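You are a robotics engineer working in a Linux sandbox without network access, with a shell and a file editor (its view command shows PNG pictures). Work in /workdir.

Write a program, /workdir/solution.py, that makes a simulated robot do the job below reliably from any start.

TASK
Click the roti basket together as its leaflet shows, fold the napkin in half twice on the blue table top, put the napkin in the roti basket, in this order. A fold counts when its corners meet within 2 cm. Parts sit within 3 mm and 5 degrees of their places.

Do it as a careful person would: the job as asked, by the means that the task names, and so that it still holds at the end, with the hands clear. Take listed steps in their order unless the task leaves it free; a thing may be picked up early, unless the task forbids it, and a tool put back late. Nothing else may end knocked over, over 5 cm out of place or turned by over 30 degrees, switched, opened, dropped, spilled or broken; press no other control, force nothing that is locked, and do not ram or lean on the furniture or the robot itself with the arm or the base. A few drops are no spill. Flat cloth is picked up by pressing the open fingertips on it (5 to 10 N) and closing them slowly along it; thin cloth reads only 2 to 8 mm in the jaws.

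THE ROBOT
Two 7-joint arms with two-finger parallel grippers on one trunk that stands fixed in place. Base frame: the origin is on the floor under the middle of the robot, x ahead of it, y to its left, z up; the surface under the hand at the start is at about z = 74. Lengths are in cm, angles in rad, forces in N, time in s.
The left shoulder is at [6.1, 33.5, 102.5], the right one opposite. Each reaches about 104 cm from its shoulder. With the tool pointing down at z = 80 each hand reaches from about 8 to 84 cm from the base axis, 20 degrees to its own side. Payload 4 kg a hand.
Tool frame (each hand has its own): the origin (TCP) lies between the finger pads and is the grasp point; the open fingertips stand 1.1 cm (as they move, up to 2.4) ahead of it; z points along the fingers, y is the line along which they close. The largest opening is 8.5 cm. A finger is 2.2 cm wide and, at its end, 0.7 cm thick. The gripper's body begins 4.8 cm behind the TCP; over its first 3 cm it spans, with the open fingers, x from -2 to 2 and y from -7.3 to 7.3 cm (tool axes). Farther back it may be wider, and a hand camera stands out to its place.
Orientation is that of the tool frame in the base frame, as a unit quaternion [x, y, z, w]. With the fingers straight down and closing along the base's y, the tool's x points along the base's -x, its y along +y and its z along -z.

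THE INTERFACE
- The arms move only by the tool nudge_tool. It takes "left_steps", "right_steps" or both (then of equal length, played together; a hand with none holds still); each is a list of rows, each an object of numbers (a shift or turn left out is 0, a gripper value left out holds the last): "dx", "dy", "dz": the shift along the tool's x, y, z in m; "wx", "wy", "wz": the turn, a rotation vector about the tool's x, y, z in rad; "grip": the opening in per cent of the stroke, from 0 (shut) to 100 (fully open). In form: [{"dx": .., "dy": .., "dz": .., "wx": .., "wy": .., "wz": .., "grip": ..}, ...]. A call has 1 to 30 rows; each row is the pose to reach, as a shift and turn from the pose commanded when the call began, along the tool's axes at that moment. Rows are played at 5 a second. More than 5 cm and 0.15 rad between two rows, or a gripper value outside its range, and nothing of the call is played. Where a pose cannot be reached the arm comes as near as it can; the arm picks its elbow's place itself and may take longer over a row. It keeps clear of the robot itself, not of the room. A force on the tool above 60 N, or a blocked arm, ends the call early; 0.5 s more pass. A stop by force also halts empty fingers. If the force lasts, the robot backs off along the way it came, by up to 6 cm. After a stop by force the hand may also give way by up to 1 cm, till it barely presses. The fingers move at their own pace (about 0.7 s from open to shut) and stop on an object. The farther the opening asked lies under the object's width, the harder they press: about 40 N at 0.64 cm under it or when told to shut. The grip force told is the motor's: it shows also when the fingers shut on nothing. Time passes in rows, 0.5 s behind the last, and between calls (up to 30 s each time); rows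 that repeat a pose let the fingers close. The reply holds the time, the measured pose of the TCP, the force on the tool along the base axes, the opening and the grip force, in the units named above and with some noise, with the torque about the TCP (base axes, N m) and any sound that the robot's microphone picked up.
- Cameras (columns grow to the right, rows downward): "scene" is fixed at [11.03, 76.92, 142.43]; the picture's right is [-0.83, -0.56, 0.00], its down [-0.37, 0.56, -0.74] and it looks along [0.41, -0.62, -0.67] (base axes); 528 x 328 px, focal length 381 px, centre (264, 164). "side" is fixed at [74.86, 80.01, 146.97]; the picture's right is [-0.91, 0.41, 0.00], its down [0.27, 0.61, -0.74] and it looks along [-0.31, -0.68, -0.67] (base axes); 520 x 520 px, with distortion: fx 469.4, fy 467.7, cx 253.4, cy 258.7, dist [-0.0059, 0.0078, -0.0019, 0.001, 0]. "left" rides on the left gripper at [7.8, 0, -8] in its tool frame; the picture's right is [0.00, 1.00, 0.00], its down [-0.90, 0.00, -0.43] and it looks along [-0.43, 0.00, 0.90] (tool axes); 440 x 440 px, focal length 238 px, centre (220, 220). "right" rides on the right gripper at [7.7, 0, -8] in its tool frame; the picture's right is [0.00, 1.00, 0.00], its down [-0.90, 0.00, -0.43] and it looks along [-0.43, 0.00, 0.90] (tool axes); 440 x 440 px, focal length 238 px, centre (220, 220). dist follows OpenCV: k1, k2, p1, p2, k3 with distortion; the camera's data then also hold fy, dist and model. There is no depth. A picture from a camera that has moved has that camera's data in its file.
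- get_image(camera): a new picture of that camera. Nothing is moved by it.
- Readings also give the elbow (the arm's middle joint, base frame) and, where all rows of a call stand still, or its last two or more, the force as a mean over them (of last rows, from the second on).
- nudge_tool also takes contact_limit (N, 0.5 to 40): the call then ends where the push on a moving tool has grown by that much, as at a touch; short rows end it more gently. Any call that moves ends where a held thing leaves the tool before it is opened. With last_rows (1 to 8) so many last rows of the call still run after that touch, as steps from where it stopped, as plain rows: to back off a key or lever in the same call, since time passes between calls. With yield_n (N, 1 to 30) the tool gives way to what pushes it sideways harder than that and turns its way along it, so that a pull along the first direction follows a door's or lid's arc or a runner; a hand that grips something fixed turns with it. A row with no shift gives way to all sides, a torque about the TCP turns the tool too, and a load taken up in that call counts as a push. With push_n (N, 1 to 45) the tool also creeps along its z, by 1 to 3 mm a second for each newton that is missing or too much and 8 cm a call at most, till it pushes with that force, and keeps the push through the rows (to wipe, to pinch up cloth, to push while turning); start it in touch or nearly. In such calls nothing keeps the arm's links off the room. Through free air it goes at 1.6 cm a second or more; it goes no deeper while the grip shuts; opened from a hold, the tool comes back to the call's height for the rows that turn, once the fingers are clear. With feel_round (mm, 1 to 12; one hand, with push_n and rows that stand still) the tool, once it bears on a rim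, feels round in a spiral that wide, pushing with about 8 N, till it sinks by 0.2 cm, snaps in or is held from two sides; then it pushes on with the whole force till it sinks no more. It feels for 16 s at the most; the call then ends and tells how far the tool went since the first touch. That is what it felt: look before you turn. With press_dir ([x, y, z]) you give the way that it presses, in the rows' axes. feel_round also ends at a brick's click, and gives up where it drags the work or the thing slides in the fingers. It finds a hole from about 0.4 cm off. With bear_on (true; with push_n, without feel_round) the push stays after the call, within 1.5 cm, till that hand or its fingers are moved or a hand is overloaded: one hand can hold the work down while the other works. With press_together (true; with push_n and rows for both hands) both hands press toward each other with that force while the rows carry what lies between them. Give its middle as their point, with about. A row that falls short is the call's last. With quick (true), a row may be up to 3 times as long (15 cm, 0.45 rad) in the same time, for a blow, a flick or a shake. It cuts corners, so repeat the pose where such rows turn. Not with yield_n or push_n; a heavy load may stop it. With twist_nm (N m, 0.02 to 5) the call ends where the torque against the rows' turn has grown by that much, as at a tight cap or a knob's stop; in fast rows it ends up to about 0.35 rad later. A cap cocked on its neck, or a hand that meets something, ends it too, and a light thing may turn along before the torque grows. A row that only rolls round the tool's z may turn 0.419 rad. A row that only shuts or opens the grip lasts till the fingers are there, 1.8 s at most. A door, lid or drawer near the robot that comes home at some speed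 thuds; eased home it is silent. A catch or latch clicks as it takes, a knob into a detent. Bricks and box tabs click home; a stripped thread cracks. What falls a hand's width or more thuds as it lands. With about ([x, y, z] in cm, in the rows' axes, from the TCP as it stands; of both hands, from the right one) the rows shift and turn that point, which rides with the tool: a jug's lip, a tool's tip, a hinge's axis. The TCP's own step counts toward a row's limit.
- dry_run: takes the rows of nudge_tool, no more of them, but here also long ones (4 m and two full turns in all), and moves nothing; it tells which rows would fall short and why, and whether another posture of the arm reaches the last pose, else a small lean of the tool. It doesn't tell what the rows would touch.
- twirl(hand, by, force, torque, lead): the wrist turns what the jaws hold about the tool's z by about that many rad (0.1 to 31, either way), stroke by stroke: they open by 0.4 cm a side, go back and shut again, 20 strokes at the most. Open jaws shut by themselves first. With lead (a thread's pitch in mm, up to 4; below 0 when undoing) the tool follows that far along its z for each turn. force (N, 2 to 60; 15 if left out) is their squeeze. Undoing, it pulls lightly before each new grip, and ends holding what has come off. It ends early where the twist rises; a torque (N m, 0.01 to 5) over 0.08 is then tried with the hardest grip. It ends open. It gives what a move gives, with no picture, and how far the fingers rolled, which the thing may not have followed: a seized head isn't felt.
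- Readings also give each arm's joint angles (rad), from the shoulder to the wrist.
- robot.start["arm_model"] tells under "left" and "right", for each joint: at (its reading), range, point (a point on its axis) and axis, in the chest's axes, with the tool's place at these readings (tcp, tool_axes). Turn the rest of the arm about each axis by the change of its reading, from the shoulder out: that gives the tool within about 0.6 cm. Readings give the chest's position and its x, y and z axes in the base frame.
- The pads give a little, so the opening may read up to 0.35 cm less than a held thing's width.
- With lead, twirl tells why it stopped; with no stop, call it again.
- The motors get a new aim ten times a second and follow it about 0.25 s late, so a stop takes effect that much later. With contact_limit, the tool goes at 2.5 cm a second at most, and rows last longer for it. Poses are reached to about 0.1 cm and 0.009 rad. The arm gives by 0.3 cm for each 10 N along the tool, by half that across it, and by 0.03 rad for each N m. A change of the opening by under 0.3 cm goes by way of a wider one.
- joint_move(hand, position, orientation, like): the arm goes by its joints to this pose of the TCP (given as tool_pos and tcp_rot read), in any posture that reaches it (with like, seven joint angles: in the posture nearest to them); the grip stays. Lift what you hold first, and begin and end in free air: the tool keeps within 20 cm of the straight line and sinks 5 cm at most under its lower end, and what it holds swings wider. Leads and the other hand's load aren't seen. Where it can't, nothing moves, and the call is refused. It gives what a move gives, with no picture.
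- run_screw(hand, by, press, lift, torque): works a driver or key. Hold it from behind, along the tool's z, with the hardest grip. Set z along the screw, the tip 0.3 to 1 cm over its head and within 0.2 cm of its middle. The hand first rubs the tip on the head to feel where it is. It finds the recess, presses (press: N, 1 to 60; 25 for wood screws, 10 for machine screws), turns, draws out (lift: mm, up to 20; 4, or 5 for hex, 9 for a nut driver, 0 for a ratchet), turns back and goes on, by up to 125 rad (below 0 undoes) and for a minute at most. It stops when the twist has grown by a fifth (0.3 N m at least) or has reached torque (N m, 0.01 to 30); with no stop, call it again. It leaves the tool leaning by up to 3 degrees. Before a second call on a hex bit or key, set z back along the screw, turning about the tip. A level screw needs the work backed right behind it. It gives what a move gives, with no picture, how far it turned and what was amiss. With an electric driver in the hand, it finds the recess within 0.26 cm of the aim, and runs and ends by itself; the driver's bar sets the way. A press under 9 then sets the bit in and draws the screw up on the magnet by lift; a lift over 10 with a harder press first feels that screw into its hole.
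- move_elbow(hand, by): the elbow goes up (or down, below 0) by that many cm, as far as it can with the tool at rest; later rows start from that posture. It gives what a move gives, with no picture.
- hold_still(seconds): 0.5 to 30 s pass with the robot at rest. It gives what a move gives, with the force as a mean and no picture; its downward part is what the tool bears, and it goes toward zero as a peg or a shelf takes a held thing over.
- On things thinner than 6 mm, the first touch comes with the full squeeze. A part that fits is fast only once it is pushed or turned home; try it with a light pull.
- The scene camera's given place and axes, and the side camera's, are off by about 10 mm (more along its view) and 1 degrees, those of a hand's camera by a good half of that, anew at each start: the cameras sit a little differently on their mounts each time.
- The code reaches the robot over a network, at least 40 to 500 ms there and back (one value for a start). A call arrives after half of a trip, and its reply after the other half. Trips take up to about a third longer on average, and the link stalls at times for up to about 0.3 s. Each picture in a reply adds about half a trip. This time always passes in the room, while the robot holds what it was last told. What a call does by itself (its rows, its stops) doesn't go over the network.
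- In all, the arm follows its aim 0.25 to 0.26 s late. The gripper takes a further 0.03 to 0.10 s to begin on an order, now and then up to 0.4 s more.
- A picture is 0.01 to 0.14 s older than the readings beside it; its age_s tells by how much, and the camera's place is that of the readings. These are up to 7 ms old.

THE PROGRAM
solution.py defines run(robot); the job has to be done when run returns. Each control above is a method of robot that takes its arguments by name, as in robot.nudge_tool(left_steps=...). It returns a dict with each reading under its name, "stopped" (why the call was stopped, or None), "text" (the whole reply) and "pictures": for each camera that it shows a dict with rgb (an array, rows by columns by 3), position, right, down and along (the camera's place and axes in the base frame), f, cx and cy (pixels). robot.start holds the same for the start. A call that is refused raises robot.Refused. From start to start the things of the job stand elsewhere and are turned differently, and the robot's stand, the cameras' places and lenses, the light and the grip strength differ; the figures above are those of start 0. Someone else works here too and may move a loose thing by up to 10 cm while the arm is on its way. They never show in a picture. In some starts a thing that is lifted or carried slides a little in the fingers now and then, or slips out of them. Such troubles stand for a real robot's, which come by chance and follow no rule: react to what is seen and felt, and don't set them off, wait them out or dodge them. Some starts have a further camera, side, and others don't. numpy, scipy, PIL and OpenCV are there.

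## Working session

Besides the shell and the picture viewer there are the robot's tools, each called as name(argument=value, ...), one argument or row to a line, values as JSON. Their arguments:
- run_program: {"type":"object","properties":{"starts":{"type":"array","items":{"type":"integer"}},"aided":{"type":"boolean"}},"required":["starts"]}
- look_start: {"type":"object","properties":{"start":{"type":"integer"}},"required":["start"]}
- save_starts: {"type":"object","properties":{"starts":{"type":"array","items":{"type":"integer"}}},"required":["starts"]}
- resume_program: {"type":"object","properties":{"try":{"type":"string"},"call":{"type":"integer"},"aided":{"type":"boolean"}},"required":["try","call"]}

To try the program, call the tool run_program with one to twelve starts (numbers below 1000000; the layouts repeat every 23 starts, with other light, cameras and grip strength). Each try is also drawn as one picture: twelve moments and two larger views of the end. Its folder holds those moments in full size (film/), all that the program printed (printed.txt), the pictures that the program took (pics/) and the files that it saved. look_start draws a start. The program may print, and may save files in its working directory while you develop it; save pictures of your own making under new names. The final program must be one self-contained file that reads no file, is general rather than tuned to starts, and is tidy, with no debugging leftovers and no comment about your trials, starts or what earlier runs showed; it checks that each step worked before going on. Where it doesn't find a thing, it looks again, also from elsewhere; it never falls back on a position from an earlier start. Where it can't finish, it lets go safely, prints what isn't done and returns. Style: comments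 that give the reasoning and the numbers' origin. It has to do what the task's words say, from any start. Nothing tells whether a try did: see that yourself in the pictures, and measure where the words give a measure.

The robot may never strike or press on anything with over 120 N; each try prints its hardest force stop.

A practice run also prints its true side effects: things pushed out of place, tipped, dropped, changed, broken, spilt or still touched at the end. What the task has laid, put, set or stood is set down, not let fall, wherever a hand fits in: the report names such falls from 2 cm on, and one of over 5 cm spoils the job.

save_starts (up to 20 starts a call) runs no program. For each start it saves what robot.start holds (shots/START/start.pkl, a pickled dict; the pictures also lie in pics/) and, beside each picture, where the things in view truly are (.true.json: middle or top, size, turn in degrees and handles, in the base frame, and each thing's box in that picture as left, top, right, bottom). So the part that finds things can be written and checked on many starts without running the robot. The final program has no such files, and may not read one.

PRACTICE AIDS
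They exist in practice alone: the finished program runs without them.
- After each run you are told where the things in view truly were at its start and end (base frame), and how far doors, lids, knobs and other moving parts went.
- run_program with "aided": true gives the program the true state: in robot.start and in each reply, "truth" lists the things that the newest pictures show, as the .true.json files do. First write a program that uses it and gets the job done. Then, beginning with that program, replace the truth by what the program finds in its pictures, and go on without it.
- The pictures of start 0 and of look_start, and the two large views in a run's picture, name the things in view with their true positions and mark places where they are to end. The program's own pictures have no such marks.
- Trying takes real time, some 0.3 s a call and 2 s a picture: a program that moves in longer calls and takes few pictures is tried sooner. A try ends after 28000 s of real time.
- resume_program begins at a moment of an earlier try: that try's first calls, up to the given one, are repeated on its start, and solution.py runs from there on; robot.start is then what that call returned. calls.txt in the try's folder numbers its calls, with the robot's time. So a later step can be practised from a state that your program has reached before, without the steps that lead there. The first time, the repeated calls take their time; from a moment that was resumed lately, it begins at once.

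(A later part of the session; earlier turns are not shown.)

```bash
cd /workdir && cat p1_motion.py; cat p6_main.py; cat m1.py; cat dev2.py; cat build.sh; cat L
```

```text
import itertools
from collections import namedtuple

import cv2
import numpy as np
from scipy.optimize import least_squares
from scipy.spatial.transform import Rotation

HANDS = ("left", "right")
UP = np.array([0.0, 0.0, 1.0])
TABLE = 74.0            # height of the table top, from the task sheet
TIP = 2.42              # nearly shut fingertips ahead of the TCP, by touch
STROKE = 8.53           # opening at grip 100
ROW_SHIFT = 4.5         # a row may shift 5 cm and turn 0.15 rad
ROW_TURN = 0.14
REACH = 72.0            # shoulder to wrist: 73.5 stretched, less a reserve
CAMERA = np.array([7.7, 0, -8])     # a hand's camera in the tool's frame,
SIGHT = np.array([-0.43, 0, 0.9])   # and the way it looks
CRUISE = 91.0           # the open fingers then clear the basket's handles


class Trouble(Exception):
    """A step did not work."""


class Mishap(Trouble):
    """A thing is not where it was thought to be; a new look may mend that."""


# ------------------------------------------------------------------ geometry

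def unit(v):
    return np.asarray(v, float) / np.linalg.norm(v)


def heading(degrees):
    a = np.radians(degrees)
    return np.array([np.cos(a), np.sin(a), 0.0])


def azimuth(v):
    return np.degrees(np.arctan2(v[1], v[0]))


def wrap(degrees, period=360.0):
    return (degrees + period / 2) % period - period / 2


def turn(axis, degrees):
    return Rotation.from_rotvec(unit(axis) * np.radians(degrees)).as_matrix()


def at_height(p, z):
    return np.array([p[0], p[1], z])


def down(side, lean=0.0, toward=None):
    """Tool axes with the fingers down and the camera on the azimuth `side`.

    The fingers then swing by `lean` degrees to the azimuth `toward`, which is
    the camera's side if left out."""
    x = heading(side)
    axes = np.column_stack([x, np.cross(-UP, x), -UP])
    way = x if toward is None else heading(toward)
    return turn(np.cross(way, UP), lean) @ axes


class Pose:
    """A place `p` and axes `R`; a @ b is b, given in a's frame."""

    def __init__(self, p, R):
        self.p, self.R = np.array(p, float), np.array(R, float)

    def __matmul__(self, other):
        return Pose(self.point(other.p), self.R @ other.R)

    def point(self, local):
        return self.p + np.asarray(local, float) @ self.R.T

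    def local(self, point):
        return (np.asarray(point, float) - self.p) @ self.R

    def inverse(self):
        return Pose(-self.p @ self.R, self.R.T)

    def shifted(self, by):
        return Pose(self.p + by, self.R)

    def backed(self, cm):
        return self.shifted(-cm * self.R[:, 2])

    @property
    def yaw(self):
        return azimuth(self.R[:, 0])


def flat(x, y, yaw, z=TABLE):
    return Pose([x, y, z], turn(UP, yaw))


def tip_ahead(opening):
    """The fingertips draw back as the fingers open (measured by touch)."""
    return np.interp(opening, [1.7, 3.0, 5.1, STROKE], [TIP, 2.35, 2.06, 1.08])


def tips_at(point, axes):
    return Pose(point, axes).backed(TIP)


def between(a, b, step=ROW_SHIFT, extra_turns=0, rows=1):
    """Poses on the straight way from a to b. The tool's z swings the short
    way; the roll about it can take whole turns more or less."""
    normal = np.cross(a.R[:, 2], b.R[:, 2])
    sine = np.linalg.norm(normal)
    swing = normal / max(sine, 1e-9) * np.arctan2(sine, a.R[:, 2] @ b.R[:, 2])
    swung = Rotation.from_rotvec(swing).as_matrix() @ a.R
    roll = Rotation.from_matrix(swung.T @ b.R).as_rotvec()[2]
    roll += 2 * np.pi * extra_turns
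    count = max(rows, np.linalg.norm(b.p - a.p) / step,
                np.hypot(np.linalg.norm(swing), roll) / ROW_TURN)
    count = int(np.ceil(count))
    return [Pose(a.p + (b.p - a.p) * f,
                 Rotation.from_rotvec(swing * f).as_matrix() @ a.R
                 @ Rotation.from_rotvec([0, 0, roll * f]).as_matrix())
            for f in np.arange(1, count + 1) / count]


# ---------------------------------------------------------------------- arms

class Arms:
    """Moves the hands to poses in the base frame."""

    def __init__(self, robot):
        self.robot = robot
        self.reply = robot.start
        self.snaps = 0      # how many times a part was heard to snap in
        self.aim = {hand: self.pose(hand) for hand in HANDS}
        self.shoulder, self.roll_sign = {}, {}
        for hand in HANDS:
            model = robot.start["arm_model"][hand]
            joint = np.array(model["point"])
            self.shoulder[hand] = joint[1] + robot.start["chest position"]
            self.upper_arm = np.linalg.norm(joint[3] - joint[1])
            self.forearm = np.linalg.norm(joint[5] - joint[3])
            self.hand_length = np.linalg.norm(model["tcp"] - joint[5])
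            # The right arm counts its last joint the other way round.
            self.roll_sign[hand] = np.sign(np.dot(model["axis"][6], -UP))

    def pose(self, hand):
        axes = Rotation.from_quat(self.reply[hand + "_tcp_rot"]).as_matrix()
        return Pose(self.reply[hand + "_tool_pos"], axes)

    def opening(self, hand):
        return self.reply[hand + "_opening"]

    def posture(self, hand, pose):
        """Shoulder-to-wrist distance, wrist bend and wrist roll (degrees) of
        the arm at this pose, with the elbow straight up."""
        wrist = pose.backed(self.hand_length).p
        span = np.linalg.norm(wrist - self.shoulder[hand])
        along = (wrist - self.shoulder[hand]) / span
        a, b = self.upper_arm, self.forearm
        d = np.clip(span, a - b + 0.1, a + b - 0.1)
        foot = (a * a - b * b + d * d) / (2 * d)
        rise = unit(UP - along * along[2]) * np.sqrt(a * a - foot * foot)
        fore = unit((d - foot) * along - rise) @ pose.R
        return span, np.degrees(np.arccos(fore[2])), -azimuth(fore)

    def strain(self, hand, pose):
        """Near 0 for an easy pose, over 1 for one at the arm's limits."""
        span, bend, roll = self.posture(hand, pose)
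        # The elbow folds to 24 cm, the wrist bends 117 and rolls 175 degrees;
        # past 150 the arm swings its elbow far out to spare the wrist.
        # A nearly straight wrist has to spin fast for a small move.
        return max((span - REACH + 6) / 6, (31 - span) / 5, (bend - 102) / 12,
                   (25 - bend) / 18, (abs(roll) - 110) / 45, 0.0)

    def unwind(self, hand, pose):
        """Goes by the joints to a pose in free air, ending elbow up."""
        span, bend, roll = self.posture(hand, pose)
        way = azimuth(pose.backed(self.hand_length).p - self.shoulder[hand])
        sign = self.roll_sign[hand]
        like = np.radians([-sign * way, 35, 0, 75, 0, bend, sign * roll])
        self.reply = self.robot.joint_move(
            hand=hand, position=pose.p.tolist(), like=like.tolist(),
            orientation=Rotation.from_matrix(pose.R).as_quat().tolist())
        self.aim[hand] = self.pose(hand)

    def route(self, hand, goals, step=ROW_SHIFT):
        """Poses through the goals, rolling the way that the wrist can go."""
        here = self.pose(hand)
        joint = self.reply[hand + "_joint angles"][6] * self.roll_sign[hand]
        roll = np.degrees(joint)
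        roll += wrap(self.posture(hand, here)[2] - roll)
        poses = []
        for goal in goals:
            for pose in between(here, goal):
                roll += wrap(self.posture(hand, pose)[2] - roll)
            # A little overwinding is better than a whole turn on a short way.
            turns = -round(roll / 360) if abs(roll) > 190 else 0
            poses += between(here, goal, step, turns)
            here, roll = goal, roll + 360 * turns
        return poses

    def nudge(self, **arguments):
        self.reply = self.robot.nudge_tool(**arguments)
        self.aim = {hand: self.pose(hand) for hand in HANDS}
        self.snaps += any("heard" in line and "snap" in line
                          for line in self.reply["text"].splitlines())

    def play(self, paths, grip=None, **options):
        """Runs the hands through lists of poses of equal length. Returns
        whether they got to the end."""
        count = len(next(iter(paths.values())))
        done = 0
        while done < count:
            # 21 rows turn less than half a turn, so no rotation vector flips.
            batch = min(21, count - done)
            starts = {hand: self.aim[hand] for hand in paths}
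            lead = max(len(between(starts[h], paths[h][done])) for h in paths)
            if lead > 1:
                batch = 1
            steps, ends = {}, {}
            for hand, start in starts.items():
                poses = between(start, paths[hand][done], rows=lead)
                poses = (poses + paths[hand][done + 1:done + batch])[:21]
                steps[hand + "_steps"] = [self.row(start, pose, grip)
                                          for pose in poses]
                ends[hand] = poses[-1]
            self.nudge(**steps, **options)
            if self.reply["stopped"] or "out of reach" in self.reply["text"]:
                return False
            # Rows count from the commanded pose, which each move misses anew
            # by about 0.05 cm. So the readings correct it only by a quarter.
            for hand, end in ends.items():
                told = self.pose(hand)
                if np.linalg.norm(told.p - end.p) < 0.25 and "push_n" not in options:
                    self.aim[hand] = between(end, told, rows=4)[0]
            done += batch if lead <= 21 else 0
        return True

    @staticmethod
    def row(start, pose, grip):
        step = start.inverse() @ pose
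        numbers = [*step.p / 100, *Rotation.from_matrix(step.R).as_rotvec()]
        row = dict(zip(("dx", "dy", "dz", "wx", "wy", "wz"), map(float, numbers)))
        if grip is not None:
            row["grip"] = float(min(100, 100 * grip / STROKE))
        return row

    def move(self, hand, *goals, step=ROW_SHIFT, **options):
        return self.play({hand: self.route(hand, goals, step)}, **options)

    def move_both(self, goals, step=ROW_SHIFT, **options):
        """Straight to the goals, all hands in the same time."""
        rows = max(len(between(self.pose(h), g, step)) for h, g in goals.items())
        return self.play({h: between(self.pose(h), g, step, rows=rows)
                          for h, g in goals.items()}, **options)

    def grip(self, hands, opening):
        row = {"grip": float(min(100, 100 * opening / STROKE))}
        aim = self.aim
        self.nudge(**{hand + "_steps": [row] for hand in hands})
        if not self.reply["stopped"]:
            self.aim = aim

    def go(self, hand, *goals, **options):
        """A move through free air, which has to succeed."""
        if not self.move(hand, *goals, **options):
            self.fail(hand)

    def fail(self, hand):
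        why = self.reply["stopped"] or "the pose is out of reach"
        if "left the tool" in why:
            raise Mishap("it slipped out of the fingers")
        raise Trouble(f"the {hand} hand did not get there: {why}")

    def travel(self, hand, goal, grip=None):
        """To a pose by way of the air above the things. The hand backs along
        its fingers, or rises and rights itself if that is easier on the arm."""
        def raised(pose):
            if pose.p[2] >= CRUISE:
                return pose
            return min(pose.backed((pose.p[2] - CRUISE) / pose.R[2, 2]),
                       Pose(at_height(pose.p, CRUISE), down(pose.yaw)),
                       key=lambda way: max(0.85, self.strain(hand, way)))

        there = self.move(hand, raised(self.pose(hand)), raised(goal), goal, grip=grip)
        if self.reply["stopped"]:
            self.fail(hand)
        # The arm may have drifted into a posture that doesn't reach the goal,
        # or flipped its shoulder over, whose first joint then soon runs out.
        if not there or self.reply[hand + "_joint angles"][1] < -0.4:
            self.go(hand, raised(self.pose(hand)))
            self.unwind(hand, raised(goal).backed(5))
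            self.go(hand, goal, grip=grip)


# ----------------------------------------------------------------------- job

def places(scene):
    """Where the middle of the napkin's first crease is to lie: near the table's
    edge and clear of the holder. And the basket's place: beside the flat
    napkin, in line with the way that the folded one is drawn."""
    napkin = scene.loose[NAPKIN][0]
    x = max(39, scene.near_edge + 6.5)
    y = min(8 - 0.8 * (x - 39), scene.loose[HOLDER][0].p[1] - 19)
    basket_y = min(y - 34, napkin.point(NAPKIN.box)[:, 1].min() - 13.5)
    return np.array([x, y, TABLE]), flat(x + 0.34 * (y - basket_y), basket_y, -7)


def withdraw(scene):
    """Sets down whatever the hands hold, and takes them clear."""
    arms = scene.arms
    for hand in HANDS:
        try:
            if 0.1 < arms.opening(hand) < 1.4:
                tool = arms.pose(hand)
                arms.move(hand, Pose(at_height(tool.p, TABLE + TIP), tool.R), step=0.4, contact_limit=2)
                arms.grip([hand], 2.5)
                arms.move(hand, arms.pose(hand).backed(5), step=1.5)
            if scene.right_end is not None:
                scene.park(hand)
        except (Trouble, arms.robot.Refused) as trouble:
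            print(trouble)


def run(robot):
    scene = Scene(Arms(robot))
    assembly, folding = Assembly(scene), Folding(scene)
    steps = [("finding the things", scene.first_look),
             ("the grids", lambda: assembly.install(GRIDS)),
             ("the trims", lambda: assembly.install(TRIMS)),
             ("setting the basket ready", lambda: assembly.move_basket(places(scene)[1])),
             ("the handles", lambda: assembly.install(HANDLES)),
             ("folding the napkin", lambda: folding.fold(places(scene)[0])),
             ("putting the napkin in the basket", folding.put_in)]
    try:
        while steps:
            steps[0][1]()
            steps.pop(0)
    except (Trouble, robot.Refused) as trouble:
        print(f"Stopped, as {trouble}. Not done: {', '.join(name for name, _ in steps)}.")
    withdraw(scene)
def final(scene):
    T={}
    for cam in('scene','left','right'):
        r=scene.arms.robot.get_image(camera=cam)
        for t in r.get('truth') or []:
            if 'centre' in t: T[t['name'],tuple(t['centre'])]=t
    B=[t for t in T.values() if t['name']=='roti basket']
    for part in(GRIDS,TRIMS,HANDLES):
        for t in T.values():
            if B and t['name']==NAME[part.shape.name]:
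                e=min(((tpose(B[0])@seat).inverse()@tpose(t) for seat in part.seats),key=lambda e:np.linalg.norm(e.p)); print('FINAL',part.shape.name,e.p,round(wrap(e.yaw,180)),t['tilt'])
def run(robot):
    start_log(); scene=Scene(Arms(robot)); A,F=Assembly(scene),Folding(scene)
    for st in (scene.first_look,lambda:A.install(GRIDS),lambda:A.install(TRIMS),lambda:A.move_basket(places(scene)[1]),lambda:A.install(HANDLES),lambda:(F.fold(places(scene)[0]),F.put_in())):
        try: st()
        except Exception as e:
            traceback.print_exc(file=sys.stdout); print('FAIL',e)
            try: withdraw(scene)
            except Exception: traceback.print_exc(file=sys.stdout)
    withdraw(scene); nap(F,'end'); final(scene); print('DONE',scene.arms.reply['t'])


# ---- dev hooks
import os,sys,pickle,traceback,time
np.set_printoptions(precision=2,suppress=True,linewidth=200)
class D: n=0; truth=[]; rec=None; out=sys.stdout; all={}
NAME={'basket':'roti basket','grid':'steam grid','trim':'rim trim','handle':'basket handle'}
def tpose(t):
    n=t['name']; x,y,z=t['centre']
    dy,dz={'steam grid':(90,-0.05),'rim trim':(0,0.65),'basket handle':(90,2.05),'roti basket':(0,-2.25)}[n]
    return flat(x,y,t['yaw']+dy,z+dz)
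def terr(shape,P):
    T=[t for t in D.truth if t['name']==NAME.get(shape.name) and 'centre' in t]
    if not T: return 'no truth'
    t=min(T,key=lambda t:np.linalg.norm(tpose(t).p-P.p)); e=tpose(t).inverse()@P
    return f"err {e.p} {wrap(e.yaw,180):.1f} tilt {np.degrees(np.arccos(min(1,P.R[2,2]))):.1f}/{t['tilt']}"
def nums(P): return np.r_[P.p,np.degrees(Rotation.from_matrix(P.R).as_rotvec())]
def pp(P): return None if P is None else (P.p,P.R)
def save(**k):
    D.rec.update(k); pickle.dump(D.rec,open(D.rec['file'],'wb'))
def hook(cls,name):
    def deco(f):
        old=getattr(cls,name); setattr(cls,name,lambda s,*a,**k:f(old,s,*a,**k))
    return deco
@hook(Scene,'look')
def _(old,s,hand,tag=None):
    r=s.arms.robot.get_image(camera=hand); p=r['pictures'][hand]; D.n+=1; D.truth=r.get('truth') or []
    f=sys._getframe(2); f=f.f_back if f.f_code.co_name.startswith('<') else f
    tag=f"{D.n:03d}_{tag or f.f_code.co_name}_{hand[0]}"; cv2.imwrite(tag+'.png',p['rgb'][...,::-1])
    D.rec=dict(file=tag+'.pkl',cam=hand,pic=p,truth=D.truth,mount=pp(s.mount[hand]),last={k:v for k,v in s.arms.reply.items() if k not in('pictures','truth')},
        loose={sh.name:[pp(x) for x in v] for sh,v in s.loose.items()},seated=[(sh.name,pp(x)) for sh,x in s.seated],bounds=(s.near_edge,s.right_end)); save()
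    for t in D.truth:
        if 'centre' in t and 'tilt' in t and t['name'].startswith(('roti basket l',)): D.all['leaf']=t
    return View(p,s.mount[hand],s.arms.pose(hand),s.arms.opening(hand))
@hook(Arms,'nudge')
def _(old,s,**k):
    old(s,**k); r=s.reply; notes=[l[:140] for l in r['text'].split('\n') if 'reach' in l or 'heard' in l]
    if r['stopped'] or notes:
        h=[h for h in HANDS if h+'_steps' in k][0]
        print('    !',h[0],r['t'],np.array(r[h+'_tool_pos']),'F',r[h+'_wrist_force'],(r['stopped'] or '').replace('the force on the tool changed','')[:90],notes)
_fit=fit
def fit(view,shape,pose,freedom,axes=None,reaches=(8,4,2)):
    P,sup=_fit(view,shape,pose,freedom,axes,reaches); who=sys._getframe(1).f_code.co_name
    if who in('refine','pick','confirm'):
        print(f"   {D.n:03d} {who} {shape.name} sup {sup:.2f} moved {np.linalg.norm(P.p-pose.p):.2f}",terr(shape,P)); save(**{'fit_'+shape.name:(pp(pose),pp(P),sup)})
    if who=='measure_held': D.sups.append(round(float(sup),2))
    return P,sup
@hook(Scene,'sightings')
def _(old,s,view,shape,middle,half):
    f=old(s,view,shape,middle,half)
    if half>12: print(f"   {D.n:03d} sight {shape.name}",[(round(float(a),2),p.p[:2].round(1).tolist(),round(float(p.yaw))) for a,p in f])
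    return f
@hook(Scene,'calibrate')
def _(old,s,hand): old(s,hand); print('mount',hand,nums(s.mount[hand]),s.arms.reply['t'])
@hook(Assembly,'choose')
def _(old,s,part,seats):
    pose,p=old(s,part,seats); z=(pose@p.take).R[:,2]
    print(f"== {part.shape.name:6s} {p.hand:5s} t {s.arms.reply['t']:.0f} cost {p.cost:5.2f} at {pose.p[:2].round(1)} {pose.yaw:4.0f} lean x{np.degrees(np.arcsin(z[0])):3.0f} y{np.degrees(np.arcsin(z[1])):3.0f} cam {(pose@p.take).yaw:4.0f}->{(p.goal@p.hold).yaw:4.0f} to {p.goal.p.round(1)} {p.goal.yaw:4.0f} {'' if p.seat else 'STOP'}"); return pose,p
@hook(Assembly,'pick')
def _(old,s,part,pose,plan):
    try: return old(s,part,pose,plan)
    finally: print('   grip',s.arms.opening(plan.hand),s.arms.reply[plan.hand+'_grasp_force'])
@hook(Assembly,'measure_held')
def _(old,s,view,part,guesses,margin):
    D.sups=[]; h=old(s,view,part,guesses,margin)
    print(f"   {D.n:03d} held",D.sups,'change',nums(guesses[-1].inverse()@h),terr(part.shape,view.camera@h)); save(held=(part.shape.name,pp(guesses[-1]),pp(h))); return h
def seat_err(s,hand,part,tool):
    s.scene.look(hand,'in'); B=[t for t in D.truth if t['name']=='roti basket' and 'centre' in t]; T=[t for t in D.truth if t['name']==NAME[part.shape.name]]
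    if B and T:
        t=min(T,key=lambda t:np.linalg.norm(tpose(t).p-tool.p)); e=min(((tpose(B[0])@seat).inverse()@tpose(t) for seat in part.seats),key=lambda e:np.linalg.norm(e.p)); return f"true {e.p} {wrap(e.yaw,180):.0f} tilt {t['tilt']}"
    return ''
@hook(Assembly,'seat')
def _(old,s,hand,part,tool,over,out,attempt):
    a=s.arms; ok=(globals().get('SEAT') or (lambda o,*x:o(*x)))(old,s,hand,part,tool,over,out,attempt); F=a.reply[hand+'_wrist_force']
    print(f"RES {part.shape.name} #{attempt} {'OK' if ok else 'NO'} short {a.pose(hand).p[2]-tool.p[2]:.2f} F {F}",seat_err(s,hand,part,tool)); return ok
def nap(s,tag,cam='scene'):
    r=s.arms.robot.get_image(camera=cam); D.n+=1; cv2.imwrite(f"{D.n:03d}_{tag}.png",r['pictures'][cam]['rgb'][...,::-1])
    t=[t for t in r.get('truth') or [] if t['name']=='napkin']
    if t:
        c=np.array(t[0]['own_corners']); print('NAP',tag,s.arms.reply['t'],c.tolist(),'top',t[0].get('top_z'),'d',np.array([np.linalg.norm(c[i]-c[j]) for i,j in((0,3),(1,2),(0,1),(2,3),(0,2),(1,3))]),'op',[s.arms.opening(h) for h in HANDS]); return c
@hook(Folding,'middle_line')
def _(old,s):
    l,r=old(s); c=np.array([t for t in D.truth if t['name']=='napkin'][0]['own_corners']) if D.truth else None
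    print('== napkin',l,r,'' if c is None else f"err {l-(c[0]+c[3])/2} {r-(c[1]+c[2])/2}"); return l,r
@hook(Folding,'pinch')
def _(old,s,tools,*a):
    try: old(s,tools,*a)
    finally: nap(s,'pinch')
@hook(Folding,'fold_once')
def _(old,s,*a): r=old(s,*a); nap(s,'fold1'); return r
@hook(Folding,'fold_again')
def _(old,s,*a): old(s,*a); nap(s,'fold2')
@hook(Folding,'carry')
def _(old,s,paths):
    try: old(s,paths)
    finally: nap(s,'carry')
def start_log():
    sys.stdout=open('log.txt','w',buffering=1); D.start=int(os.getcwd().split('start')[-1].split('_')[0])
#!/bin/sh
# build.sh [dev main]: without arguments the final program
cd /workdir
if [ -n "$1" ]; then cat p1_*.py p2_*.py p3_*.py p4_*.py $(ls p5_*.py 2>/dev/null) p6_*.py dev2.py $1 > solution.py
else cat p[1-6]_*.py | grep -v '#DEV' > solution.py; fi
python -c "compile(open('solution.py').read(),'s','exec')" && wc -l solution.py
#!/bin/sh
r=$1; shift
for s in "$@"; do echo "#### $s"; sed 's/np.float64//g; s/stopped in row/S/; s/ \[\]$//' runs/${r}_start$s/log.txt | grep -v '^  File\|^    [a-z~^]\|^Trace' | cut -c1-${W:-170}; done
```

```bash
cd /workdir && cat cbase.py; echo ------; cat c17.py
```

```text
def pinch(a,S,W,F=7,n=None,above=0.7):
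    n=n or int(round(W/0.37))
    g=W/STROKE*100
    T={h:p.shifted(above*UP) for h,p in S.items()}
    if W>5:
        tip=np.interp(g,[20,35,60,100],[2.42,2.35,2.06,1.08]); T={h:p.backed(tip-2.3) for h,p in T.items()}
    ok=a.move_both(T,step=2,grip=W); a.move_both(T)
    if not ok: say(a,'short False',*S)
    a.nudge(**{h+'_steps':[{}]*7 for h in S},push_n=F)
    rows=[{}]*2+[{'grip':min(100,x)} for x in np.linspace(g,0,n)]+[{'grip':0}]
    a.nudge(**{h+'_steps':rows for h in S},push_n=F); say(a,'pinched',*S)
def lay(a,S,d,end,prof,tag='',step=1.1,spin=0,cam='side'):
    """prof: (travel, height, tilt) knots; end: where the middle of the tips ends; spin: turn about the vertical while hanging"""
    if len(S)==2:
        h0,h1=S; u=unit(S[h1].p-S[h0].p); S={h0:S[h0].shifted(0.1*u),h1:S[h1].shifted(-0.1*u)}
    mid=np.mean([p.point([0,0,TIP]) for p in S.values()],0); to=at_height(end,mid[2])
    def at(p,s,z,t,f=1,g=1):
        Rz=turn(UP,spin*g)
        return tips_at(mid+f*(to-mid+d*(s-prof[-1][0]))+Rz@(p.point([0,0,TIP])-mid)+z*UP,turn(np.cross(UP,d),t)@Rz@p.R)
    z0=prof[0][1]
    if spin: K=[(0,z0*f,0,0,0) for f in np.linspace(0.1,1,10)]+[(0,z0,0,f,f) for f in (1-np.cos(np.linspace(0,np.pi,21)[1:]))/2]
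    else: K=[(0,z0*min(1,f*1.3),0,f,0) for f in np.linspace(0,1,int(np.linalg.norm(at(S[h0],*prof[0]).p-S[h0].p)/1.5)+2)[1:]]
    ok=a.play({h:[at(p,*k) for k in K] for h,p in S.items()})
    if not ok: print('note upfail',a.reply['text'][-90:].replace('\n',' '))
    if tag: nap(a,'hang'+tag,cam)
    K=[np.array(k0)+f*(np.array(k1)-k0) for k0,k1 in zip(prof,prof[1:]) for f in np.linspace(0,1,int(max(np.hypot(k1[0]-k0[0],k1[1]-k0[1])/step,abs(k1[2]-k0[2])/6))+2)[1:]]
    ok=a.play({h:[at(p,*k) for k in K] for h,p in S.items()})
    if not ok: print('note dnfail',a.reply['text'][-90:].replace('\n',' '))
    if tag: nap(a,'laid'+tag,cam)
def release(a,S,d,far=3,op=2.1,rise=2.5):
    E={h:a.pose(h) for h in S}
    a.play({h:[E[h]]*3 for h in S},grip=op)
    a.play({h:[E[h].shifted(d*far*f+rise*f*UP) for f in np.linspace(0.1,1,6)]+[E[h].shifted(d*far+(rise+6*f)*UP) for f in np.linspace(0.3,1,3)] for h in S})
def fold1(a,W=4.4):
    a.unwind('left',Pose([48,24,92],down(60))); a.unwind('right',Pose([48,-12,92],down(-60)))
    A,B,C,D=nap(a)
    ml,mr=(A+D)/2,(B+C)/2; u=unit(at_height(ml-mr,0)); yaw=azimuth(u)
    S={'left':tips_at(ml-3*u,down(yaw)),'right':tips_at(mr+3*u,down(yaw+180))}
    a.move_both({h:S[h].shifted(5*UP) for h in S},grip=W)
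    pinch(a,S,W,n=12)
    lay(a,S,heading(180),[41,8],[(0,17,0),(21,0.6,0)]); release(a,S,heading(180))
    return nap(a,'f1')
def sweep(a,E,out,b,o=0.6,F=8,L=7):
    """E: edge points per hand (left is the far one); out: outward direction"""
    yaw=azimuth(np.cross([0,np.sign(out[1]),0]*np.abs(out[1])+[out[0]*np.sign(out[1]),0,0] if 0 else out*np.sign(out[1]),UP)); W=b+o
    S={h:tips_at(at_height(E[h],74.2)+out*(o-b)/2,down(yaw+(0 if h=='left' else 180),-L)) for h in E}
    a.move_both({h:S[h].shifted(5*UP) for h in S},grip=W)
    T={h:S[h].shifted(0.8*UP) for h in S}; a.move_both(T,step=2); a.move_both(T)
    a.nudge(**{h+'_steps':[{}]*7 for h in S},push_n=F)
    ws=list(np.linspace(W,0,int(W/0.34)+1))+[0]*4
    a.nudge(**{h+'_steps':[{'grip':100*w/STROKE,'dy':-(out@S[h].R[:,1])*(W-w2)/200} for w,w2 in zip([W]+ws[:-1],ws)] for h in S},push_n=F)
    say(a,'pinched',*S)
    return {h:tips_at(at_height(E[h],74.0)-out*b,S[h].R) for h in S}
def path(a,S,d,K,step=1.2,**kw):
    """K: knots (travel, height, tilt), the first is where it is"""
    at=lambda p,s,z,t=0:tips_at(p.point([0,0,TIP])+d*s+z*UP,turn(np.cross(UP,d),t)@p.R)
    K=[np.r_[k,0][:3] for k in K]
    K=[k0+f*(k1-k0) for k0,k1 in zip(K,K[1:]) for f in np.linspace(0,1,int(max(np.hypot(*(k1-k0)[:2])/step,abs(k1[2]-k0[2])/6))+2)[1:]]
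    if not a.play({h:[at(p,*k) for k in K] for h,p in S.items()},**kw): print('note fail',a.reply['text'][-90:].replace('\n',' '))
def crease_pinch(a,E,out,b,o,lean,F=7,pin=1):
    W=b+o; u=np.cross(out,UP)
    S={h:tips_at(at_height(E[h],74.3)+out*(o-b)/2,down(azimuth(u)+(0 if h=='left' else 180),-lean[h])) for h in E}
    a.move_both({h:S[h].shifted(7*UP) for h in S},grip=W)
    T={h:S[h].shifted(1.2*UP) for h in S}; a.move_both(T,step=2); a.move_both(T)
    a.nudge(**{h+'_steps':[{}]*8 for h in S},push_n=F)
    ws=list(np.linspace(W,0,int(W/0.34)+1))+[0]*4
    a.nudge(**{h+'_steps':[{'grip':100*w/STROKE,'dy':-pin*(out@S[h].R[:,1])*(W-w2)/200} for w,w2 in zip([W]+ws[:-1],ws)] for h in S},push_n=F)
    say(a,'pinched',*S)
    return {h:tips_at(at_height(E[h],74.0)-out*(b*pin+(1-pin)*(b-o)/2),S[h].R) for h in S}
def start_fold(a,O):
    a.unwind('left',Pose([48,24,92],down(60))); a.unwind('right',Pose([48,-12,92],down(-60)))
    A,B,C,D=nap(a)
    ml,mr=(A+D)/2,(B+C)/2; u=unit(at_height(ml-mr,0)); yaw=azimuth(u); d=np.cross(UP,u)
    S={'left':tips_at(ml-3*u,down(yaw)),'right':tips_at(mr+3*u,down(yaw+180))}
    a.move_both({h:S[h].shifted(5*UP) for h in S},grip=4.4)
    pinch(a,S,4.4,n=12)
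    lay(a,S,d,O,[(0,17,0),(21,0.6,0)]); release(a,['left'],d)
    a.move('left',Pose([42,42,92],down(80))); nap(a,'f1')
    return u,d,S['right'].R,np.linalg.norm(ml-mr)/2-3
def scoop(a,h,e,inw,th,b,o=1.0,F=6,pin=1):
    """e: point on the nose; inw: direction into the cloth"""
    W=(b+o)/np.cos(np.radians(th)); Rr=down(wrap(azimuth(inw)-90,180),th,azimuth(inw)); c=Rr[:,1]*np.sign(Rr[:,1]@inw)
    tip=lambda w:np.interp(w/STROKE*100,[20,35,60,100],[2.42,2.35,2.06,1.08])
    def at(w,adv,z): return Pose(at_height(e,74+z+0.7*np.sin(np.radians(th)))+inw*(adv-o)+c*w/2,Rr).backed(tip(w))
    a.move(h,at(W,0,7),grip=W); a.move(h,at(W,0,1.2),step=2)
    a.nudge(**{h+'_steps':[{}]*8},push_n=F)
    P0=at(W,0,0); ws=list(np.linspace(W,0,int(W/0.34)+1))+[0]*4; rows=[]
    for w,w2 in zip([W]+ws[:-1],ws):
        q=P0.local(at(w2,(W-w2)*np.cos(np.radians(th))*pin,0).p-(tip(W)-tip(w2))*Rr[:,2]*0)
        rows.append({'grip':100*w/STROKE,'dy':q[1]/100,'dz':q[2]/100})
    a.nudge(**{h+'_steps':rows},push_n=F); say(a,'pinched',h)
    return a.pose(h)
def twofold(a,O,end=180,ins=3,flatten=True,dr=0):
    h,g='right','left'; W=4.2
    a.unwind('left',Pose([48,24,92],down(60))); a.unwind('right',Pose([48,-12,92],down(-60)))
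    A,B,C,D=nap(a)
    ml,mr=(A+D)/2,(B+C)/2; u=unit(at_height(ml-mr,0)); yaw=azimuth(u); d=np.cross(UP,u)
    S={'left':tips_at(ml-ins*u,down(yaw)),'right':tips_at(mr+ins*u,down(yaw+180))}
    a.move_both({h:S[h].shifted(5*UP) for h in S},grip=W)
    pinch(a,S,W,n=12); a.nudge(left_steps=[{}]*2,right_steps=[{}]*2)
    lay(a,S,d,O,[(0,17,0),(21,0.6,0)]); release(a,[g],d)
    a.move(g,Pose([42,44,94],down(80))); c1=nap(a,'f1')
    R0=S[h].R; r=np.linalg.norm(ml-mr)/2-ins
    def at(t,z): return tips_at(O+turn(UP,t)@(-u)*(np.sqrt(r*r-max(0,z-1.6)**2)+dr*t/180)+z*UP,turn(UP,t)@R0)
    def go(*K,n=6): a.play({h:[at(*(np.array(k0)+f*(np.array(k1)-k0))) for k0,k1 in zip(K,K[1:]) for f in np.linspace(0,1,2+int(max(abs(k1[0]-k0[0])/n,abs(k1[1]-k0[1])/(n/4))))[1:]]})
    E=(end,1.6); go((0,0.7),(15,4),(45,6),(135,6),(end-15,4),E); c2=nap(a,'a0')
    M=at(*E).point([0,0,TIP]); R=at(*E).R
    T=lambda s,z,t=0,w=0:tips_at(at_height(M,74+z)+d*s+w*u,turn(np.cross(UP,-d),-t)@R)
    a.move(h,T(0,1.6),T(0,1.6),grip=1.5); a.move(h,T(0.5,3),T(1,6),step=0.8)
    if flatten:
        a.move(h,T(-1,5),grip=0); a.move(h,T(-0.5,2.5),T(1.3,1.0),step=0.6); a.nudge(right_steps=[{}]*8,push_n=3)
        P=a.pose(h); a.play({h:[P.shifted(d*f) for f in np.linspace(0.2,1.2,6)]},push_n=2)
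        a.move(h,a.pose(h).shifted(6*UP),step=1.5)
    c4=nap(a,'pr'); print('RES',0,end,ins,dr,*c2.ravel(),*c4.ravel())
    a.move(h,Pose(O-d*2+22*UP,down(0))); shot(a,h,'over')
    return u,d,c4
------
def main(robot,k):
    a=Arms(robot); h='right'; O=np.array([39,8,74.]); phi=(0,15,30)[k%3]; back=(0,-30)[k//3%2]; H=(6.5,9)[k//6]
    u,d,c4=twofold(a,O,end=179)
    K=np.array(tru(a,'napkin')[0]['corners']); nose=np.sort((K-O)@u)[:2].mean(); print('K',K.tolist(),nose)
    O=O+nose*u+d*((c4[0]-O)@d+12.6)
    e,inw,th,b=(O+1.0*d+0.3*u,unit(u-d),10,4.2)
    P=scoop(a,h,e,inw,th,b); op=a.opening(h)
    c5=nap(a,'pin3'); print('RES',1,0,op,k,*c4.ravel(),*c5.ravel())
    t0=P.point([0,0,TIP]); w0=azimuth(inw)
    G=lambda p,z,way,th=0:tips_at(at_height(p,74+z),down(way-90,th,way))
    Bk=flat(50.5,-26.1,-97); w1=83+phi; q=lambda s:Bk.p+heading(w1)*s; s1=-7.5-phi/30
    mid=(t0+q(17))/2
    a.move(h,G(t0-inw,2.5,w0,th),G(mid,H-2,(w0+2*w1)/3,th/2),G(q(17),H-0.5,w1),G(q(12),H,w1),step=1.2); c6=nap(a,'lift3'); print('RES',2,phi,H,k,*c5.ravel(),*c6.ravel())
    end=G(q(s1),2.6,w1,back)
    a.move(h,G(q(3),H,w1,back/2),G(q(s1+3.5),5,w1,back),end,step=1.1); c8=nap(a,'laid3')
    a.move(h,end,end,grip=2.5); a.move(h,end.backed(3),G(q(-2),15,83),step=1); c9=nap(a,'f3'); shot(a,h,'f3r')
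    print('RES',3,phi,back,H,*c4.ravel(),*c9.ravel())
```

```bash
cd /workdir && cat p3_scene.py
```

```text
# --------------------------------------------------------------------- scene

# How far a thing that stands on the table may be off its presumed pose.
STANDING = np.array([1, 1, 0.05, 0.12, 0.12, 5])

# Places to look from: hand, x from the table's near edge, y from the robot's
# middle, height, and the tool's heading and lean. A lean of 25 degrees points
# the camera straight down.
LOOKOUTS = [("right", 9, -28, 112, 0, 32), ("left", 9, 22, 112, 0, 32),
            ("right", -2, -36, 108, 0, 24), ("left", -2, 36, 108, 0, 24),
            ("right", 24, -38, 102, -10, 35), ("left", 18, 40, 102, 10, 32),
            ("right", 18, -12, 104, 10, 32), ("right", 10, -46, 102, -20, 28)]


def aligned(pose, like):
    """Basket and parts look the same after half a turn."""
    return pose @ flat(0, 0, 180, 0) if pose.R[:, 0] @ like.R[:, 0] < 0 else pose


def distance(a, b):
    return np.linalg.norm((a.p - b.p)[:2])


def overlap(shape, pose, other_shape, other_pose, margin=0.0):
    """The area that two things share on the table, the first one widened."""
    def outline(shape, pose, margin):
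        corners = shape.box[[0, 2, 6, 4]]
        return pose.point(corners + margin * np.sign(corners))[:, :2].astype(np.float32)

    return cv2.intersectConvexConvex(outline(shape, pose, margin),
                                     outline(other_shape, other_pose, 0))[0]


def gripper(opening):
    """Points on the fingers, and on the camera and the box opposite it."""
    backs, gap = np.arange(0, 11.0), opening / 2
    widths = np.interp(backs, (0, 3.7, 4.9, 8.6), (gap + 0.7, gap + 1.2, gap + 3.2, 6.6))
    sides = [spread((-1.2, 1.2), (-y, y), TIP - back) for back, y in zip(backs, widths)]
    housing = [spread((-5.9, 0, 5, 10.1), (-4.5, 0, 4.5), -back) for back in (7.5, 13)]
    return np.vstack(sides + housing)


class Scene:
    """Where the things are, as last seen."""

    def __init__(self, arms):
        self.arms = arms
        self.mount = dict.fromkeys(HANDS, small_pose(np.zeros(6)))
        self.near_edge = self.right_end = None
        self.loose = {shape: [] for shape in
                      (BASKET, GRID, TRIM, HANDLE, HOLDER, NAPKIN, LEAFLET)}
        self.seated = []    # (shape, pose in the basket's frame)

    @property
    def basket(self):
        return self.loose[BASKET][0]

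    def look(self, hand):
        picture = self.arms.robot.get_image(camera=hand)["pictures"][hand]
        return View(picture, self.mount[hand], self.arms.pose(hand), self.arms.opening(hand))

    def park(self, hand):
        """Clear of the other hand's work and of the room's wall, which is just
        past the table's right end. The wrist stays well ahead: with the upper
        arm upright, the shoulder can flip over."""
        rest = Pose([42, 54, 105], down(30))
        if hand == "right":
            rest = Pose([28, max(self.right_end + 17, -52), 107], down(0, -25))
        if np.linalg.norm(self.arms.pose(hand).p - rest.p) > 2:
            self.arms.travel(hand, rest, grip=STROKE)

    def clear_way_for(self, hand):
        self.park(HANDS[1 - HANDS.index(hand)])

    def look_down(self, hand, point, height):
        """A view from straight above the point, which shows well over the fingers."""
        axes = down(0, 8)
        self.clear_way_for(hand)
        self.arms.travel(hand, Pose(point + height * UP - axes @ CAMERA, axes), STROKE)
        return self.look(hand)

    def sightings(self, view, shape, middle, half):
        """Poses of loose things of this shape in the view, with their scores."""
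        found = []
        for score, pose in search(view, shape, middle, half, count=3) if shape.marks else ():
            support = 0.0
            if score >= shape.sure[0] and shape.bodies:
                pose, support = fit(view, shape, pose, STANDING)
            if (score >= shape.sure[0] and support >= shape.sure[1]
                    and self.on_table(view, shape, pose)):
                found.append((score + support, pose))
        return found

    def on_table(self, view, shape, pose):
        """What is in the basket or printed on the leaflet is no loose thing."""
        x, y, _ = pose.p
        front = 30 if shape is LEAFLET else 0   # the leaflet stands behind the work
        if not (front < x - self.near_edge < 68 and 0 < y - self.right_end < 125):
            return False
        sight = pose.p + np.outer(np.linspace(0, 1, 40), view.camera.p - pose.p)
        skip = [s for s in self.loose if s is shape or s not in (BASKET, LEAFLET)]
        return self.clearance(sight, skip) > 0

    def survey(self, wanted):
        """Looks from one place after another till it has found as many things
        of each shape as `wanted` says."""
        found = {shape: [] for shape in wanted}
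        for number, (hand, x, y, z, side, lean) in enumerate(LOOKOUTS):
            self.clear_way_for(hand)
            # Nearer than 44 cm the upper arm would lean back and could swing
            # into the wall; the hand then stays ahead and looks back.
            ahead = max(0, 44 - self.near_edge - x)
            place = [self.near_edge + x + ahead, max(y, self.right_end + 16), z]
            self.arms.travel(hand, Pose(place, down(side, lean - 1.2 * ahead)), STROKE)
            view = self.look(hand)
            middle = view.cast(view.centre - (0, 50), TABLE)
            for shape, count in wanted.items():
                found[shape] += self.sightings(view, shape, middle, 38)
                poses = []
                for _, pose in sorted(found[shape], key=lambda f: -f[0]):
                    if all(overlap(shape, pose, shape, other, 0.5) < 3 for other in poses):
                        poses.append(pose)
                found[shape] = [f for f in found[shape] if f[1] in poses]
                like = (self.loose[shape] + poses)[:1]
                if poses:
                    self.loose[shape] = [aligned(pose, *like) for pose in poses[:count]]
            # A leaflet that the first looks miss is far from the work.
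            missing = [shape.name for shape, count in wanted.items()
                       if len(found[shape]) < count and (shape is not LEAFLET or number < 1)]
            if not missing:
                return
        raise Trouble("not found: " + ", ".join(missing))

    def first_look(self):
        """Finds the table and the napkin, calibrates both hand cameras on the
        napkin, and then finds all other things."""
        for hand, y in zip(HANDS, (28, -28)):
            self.arms.unwind(hand, Pose([40, y, 112], down(0, 25)))
        self.near_edge, self.right_end = table_bounds([self.look(hand) for hand in HANDS])
        self.survey({NAPKIN: 1})
        for hand in HANDS:
            self.calibrate(hand)
        self.survey({LEAFLET: 1, BASKET: 1, NAPKIN: 1, HOLDER: 1, GRID: 2, TRIM: 2})
        self.loose[HANDLE] = [self.loose[HOLDER][0] @ flat(0, y, 0, HANDLE.rest - HOLDER.rest)
                              for y in (-3.5, 3.5)]

    def calibrate(self, hand):
        arms, own = self.arms, 1 if hand == "left" else -1
        self.clear_way_for(hand)
        for shift in (0, -4):
            middle, views = self.loose[NAPKIN][0].p, []
            for side, lean, away in ((0, 15, 36), (-90, 25, 24), (-40, 0, 22),
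                                     (20, -10, 22), (90, 0, 24)):
                axes = down(own * side, lean)
                back = axes @ (CAMERA + away * SIGHT)
                options = [Pose(middle - back + (shift - 3, own * y, 0), axes)
                           for y in range(4, 17, 3)]
                goal = min(options, key=lambda pose: max(arms.strain(hand, pose), 0.8))
                (arms.go if views else arms.travel)(hand, goal, grip=STROKE)
                views.append(self.look(hand))
            mount = fit_mount(views, middle)
            if mount:
                self.mount[hand] = mount
                return
            self.survey({NAPKIN: 1})
        raise Trouble(f"the {hand} hand's camera could not be calibrated")

    def confirm(self, view, shape, expected):
        """Checks a thing that has just been measured; what is left to correct is
        the error of one short move of the arm."""
        pose, support = fit(view, shape, expected, [0.05, 0.05, 0.02, 0.05, 0.05, 0.25], reaches=(4, 2))
        if support < 0.6 * shape.sure[1]:
            raise Mishap(f"a {shape.name} is not where it was")
        return pose

    def refine(self, view, shape, expected, start=None):
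        """Measures a loose thing where it is expected, and notes its pose."""
        start = start or expected
        pose, support = fit(view, shape, flat(*start.p[:2], start.yaw, TABLE + shape.rest), STANDING)
        # From near by a grid's holes are sharp, and one row off they fit half.
        if support < (0.55 if shape is GRID else shape.sure[1]):
            raise Mishap(f"a {shape.name} is not where it was")
        self.loose[shape] = [pose] + [p for p in self.loose[shape] if p is not expected]
        return pose

    def locate(self, view, shape, expected):
        """The same for a thing that somebody may have moved by up to 10 cm."""
        others = [pose for pose in self.loose[shape] if pose is not expected]
        found = [(score, pose) for score, pose in self.sightings(view, shape, expected.p, 11)
                 if all(distance(pose, other) > 3 for other in others)]
        pose = max(found, key=lambda f: f[0], default=(0, expected))[1]
        return self.refine(view, shape, expected, aligned(pose, expected))

    def hide_seated(self, view):
        """Seated trims and handles cover edges of the basket."""
        for shape, seat in self.seated:
            if shape is not GRID:
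                view.hide(shape.bodies, self.basket @ seat)
        return view

    def things(self):
        for shape, poses in self.loose.items():
            yield from ((shape, pose) for pose in poses)
        yield from ((shape, self.basket @ seat) for shape, seat in self.seated)

    def clearance(self, points, skip=()):
        """The least gap from the points to the room's wall and to the things,
        but for the shapes and poses in `skip`."""
        gap = points[:, 1].min() - self.right_end
        for shape, pose in self.things():
            if shape is NAPKIN or shape in skip or pose in skip:
                continue
            x, y, z = pose.local(points).T
            across = 0.81 * y + 0.59 * z if shape is LEAFLET else abs(y) - shape.half[1]
            gap = min(gap, np.max([abs(x) - shape.half[0], across, z - shape.top], 0).min())
        return gap
```

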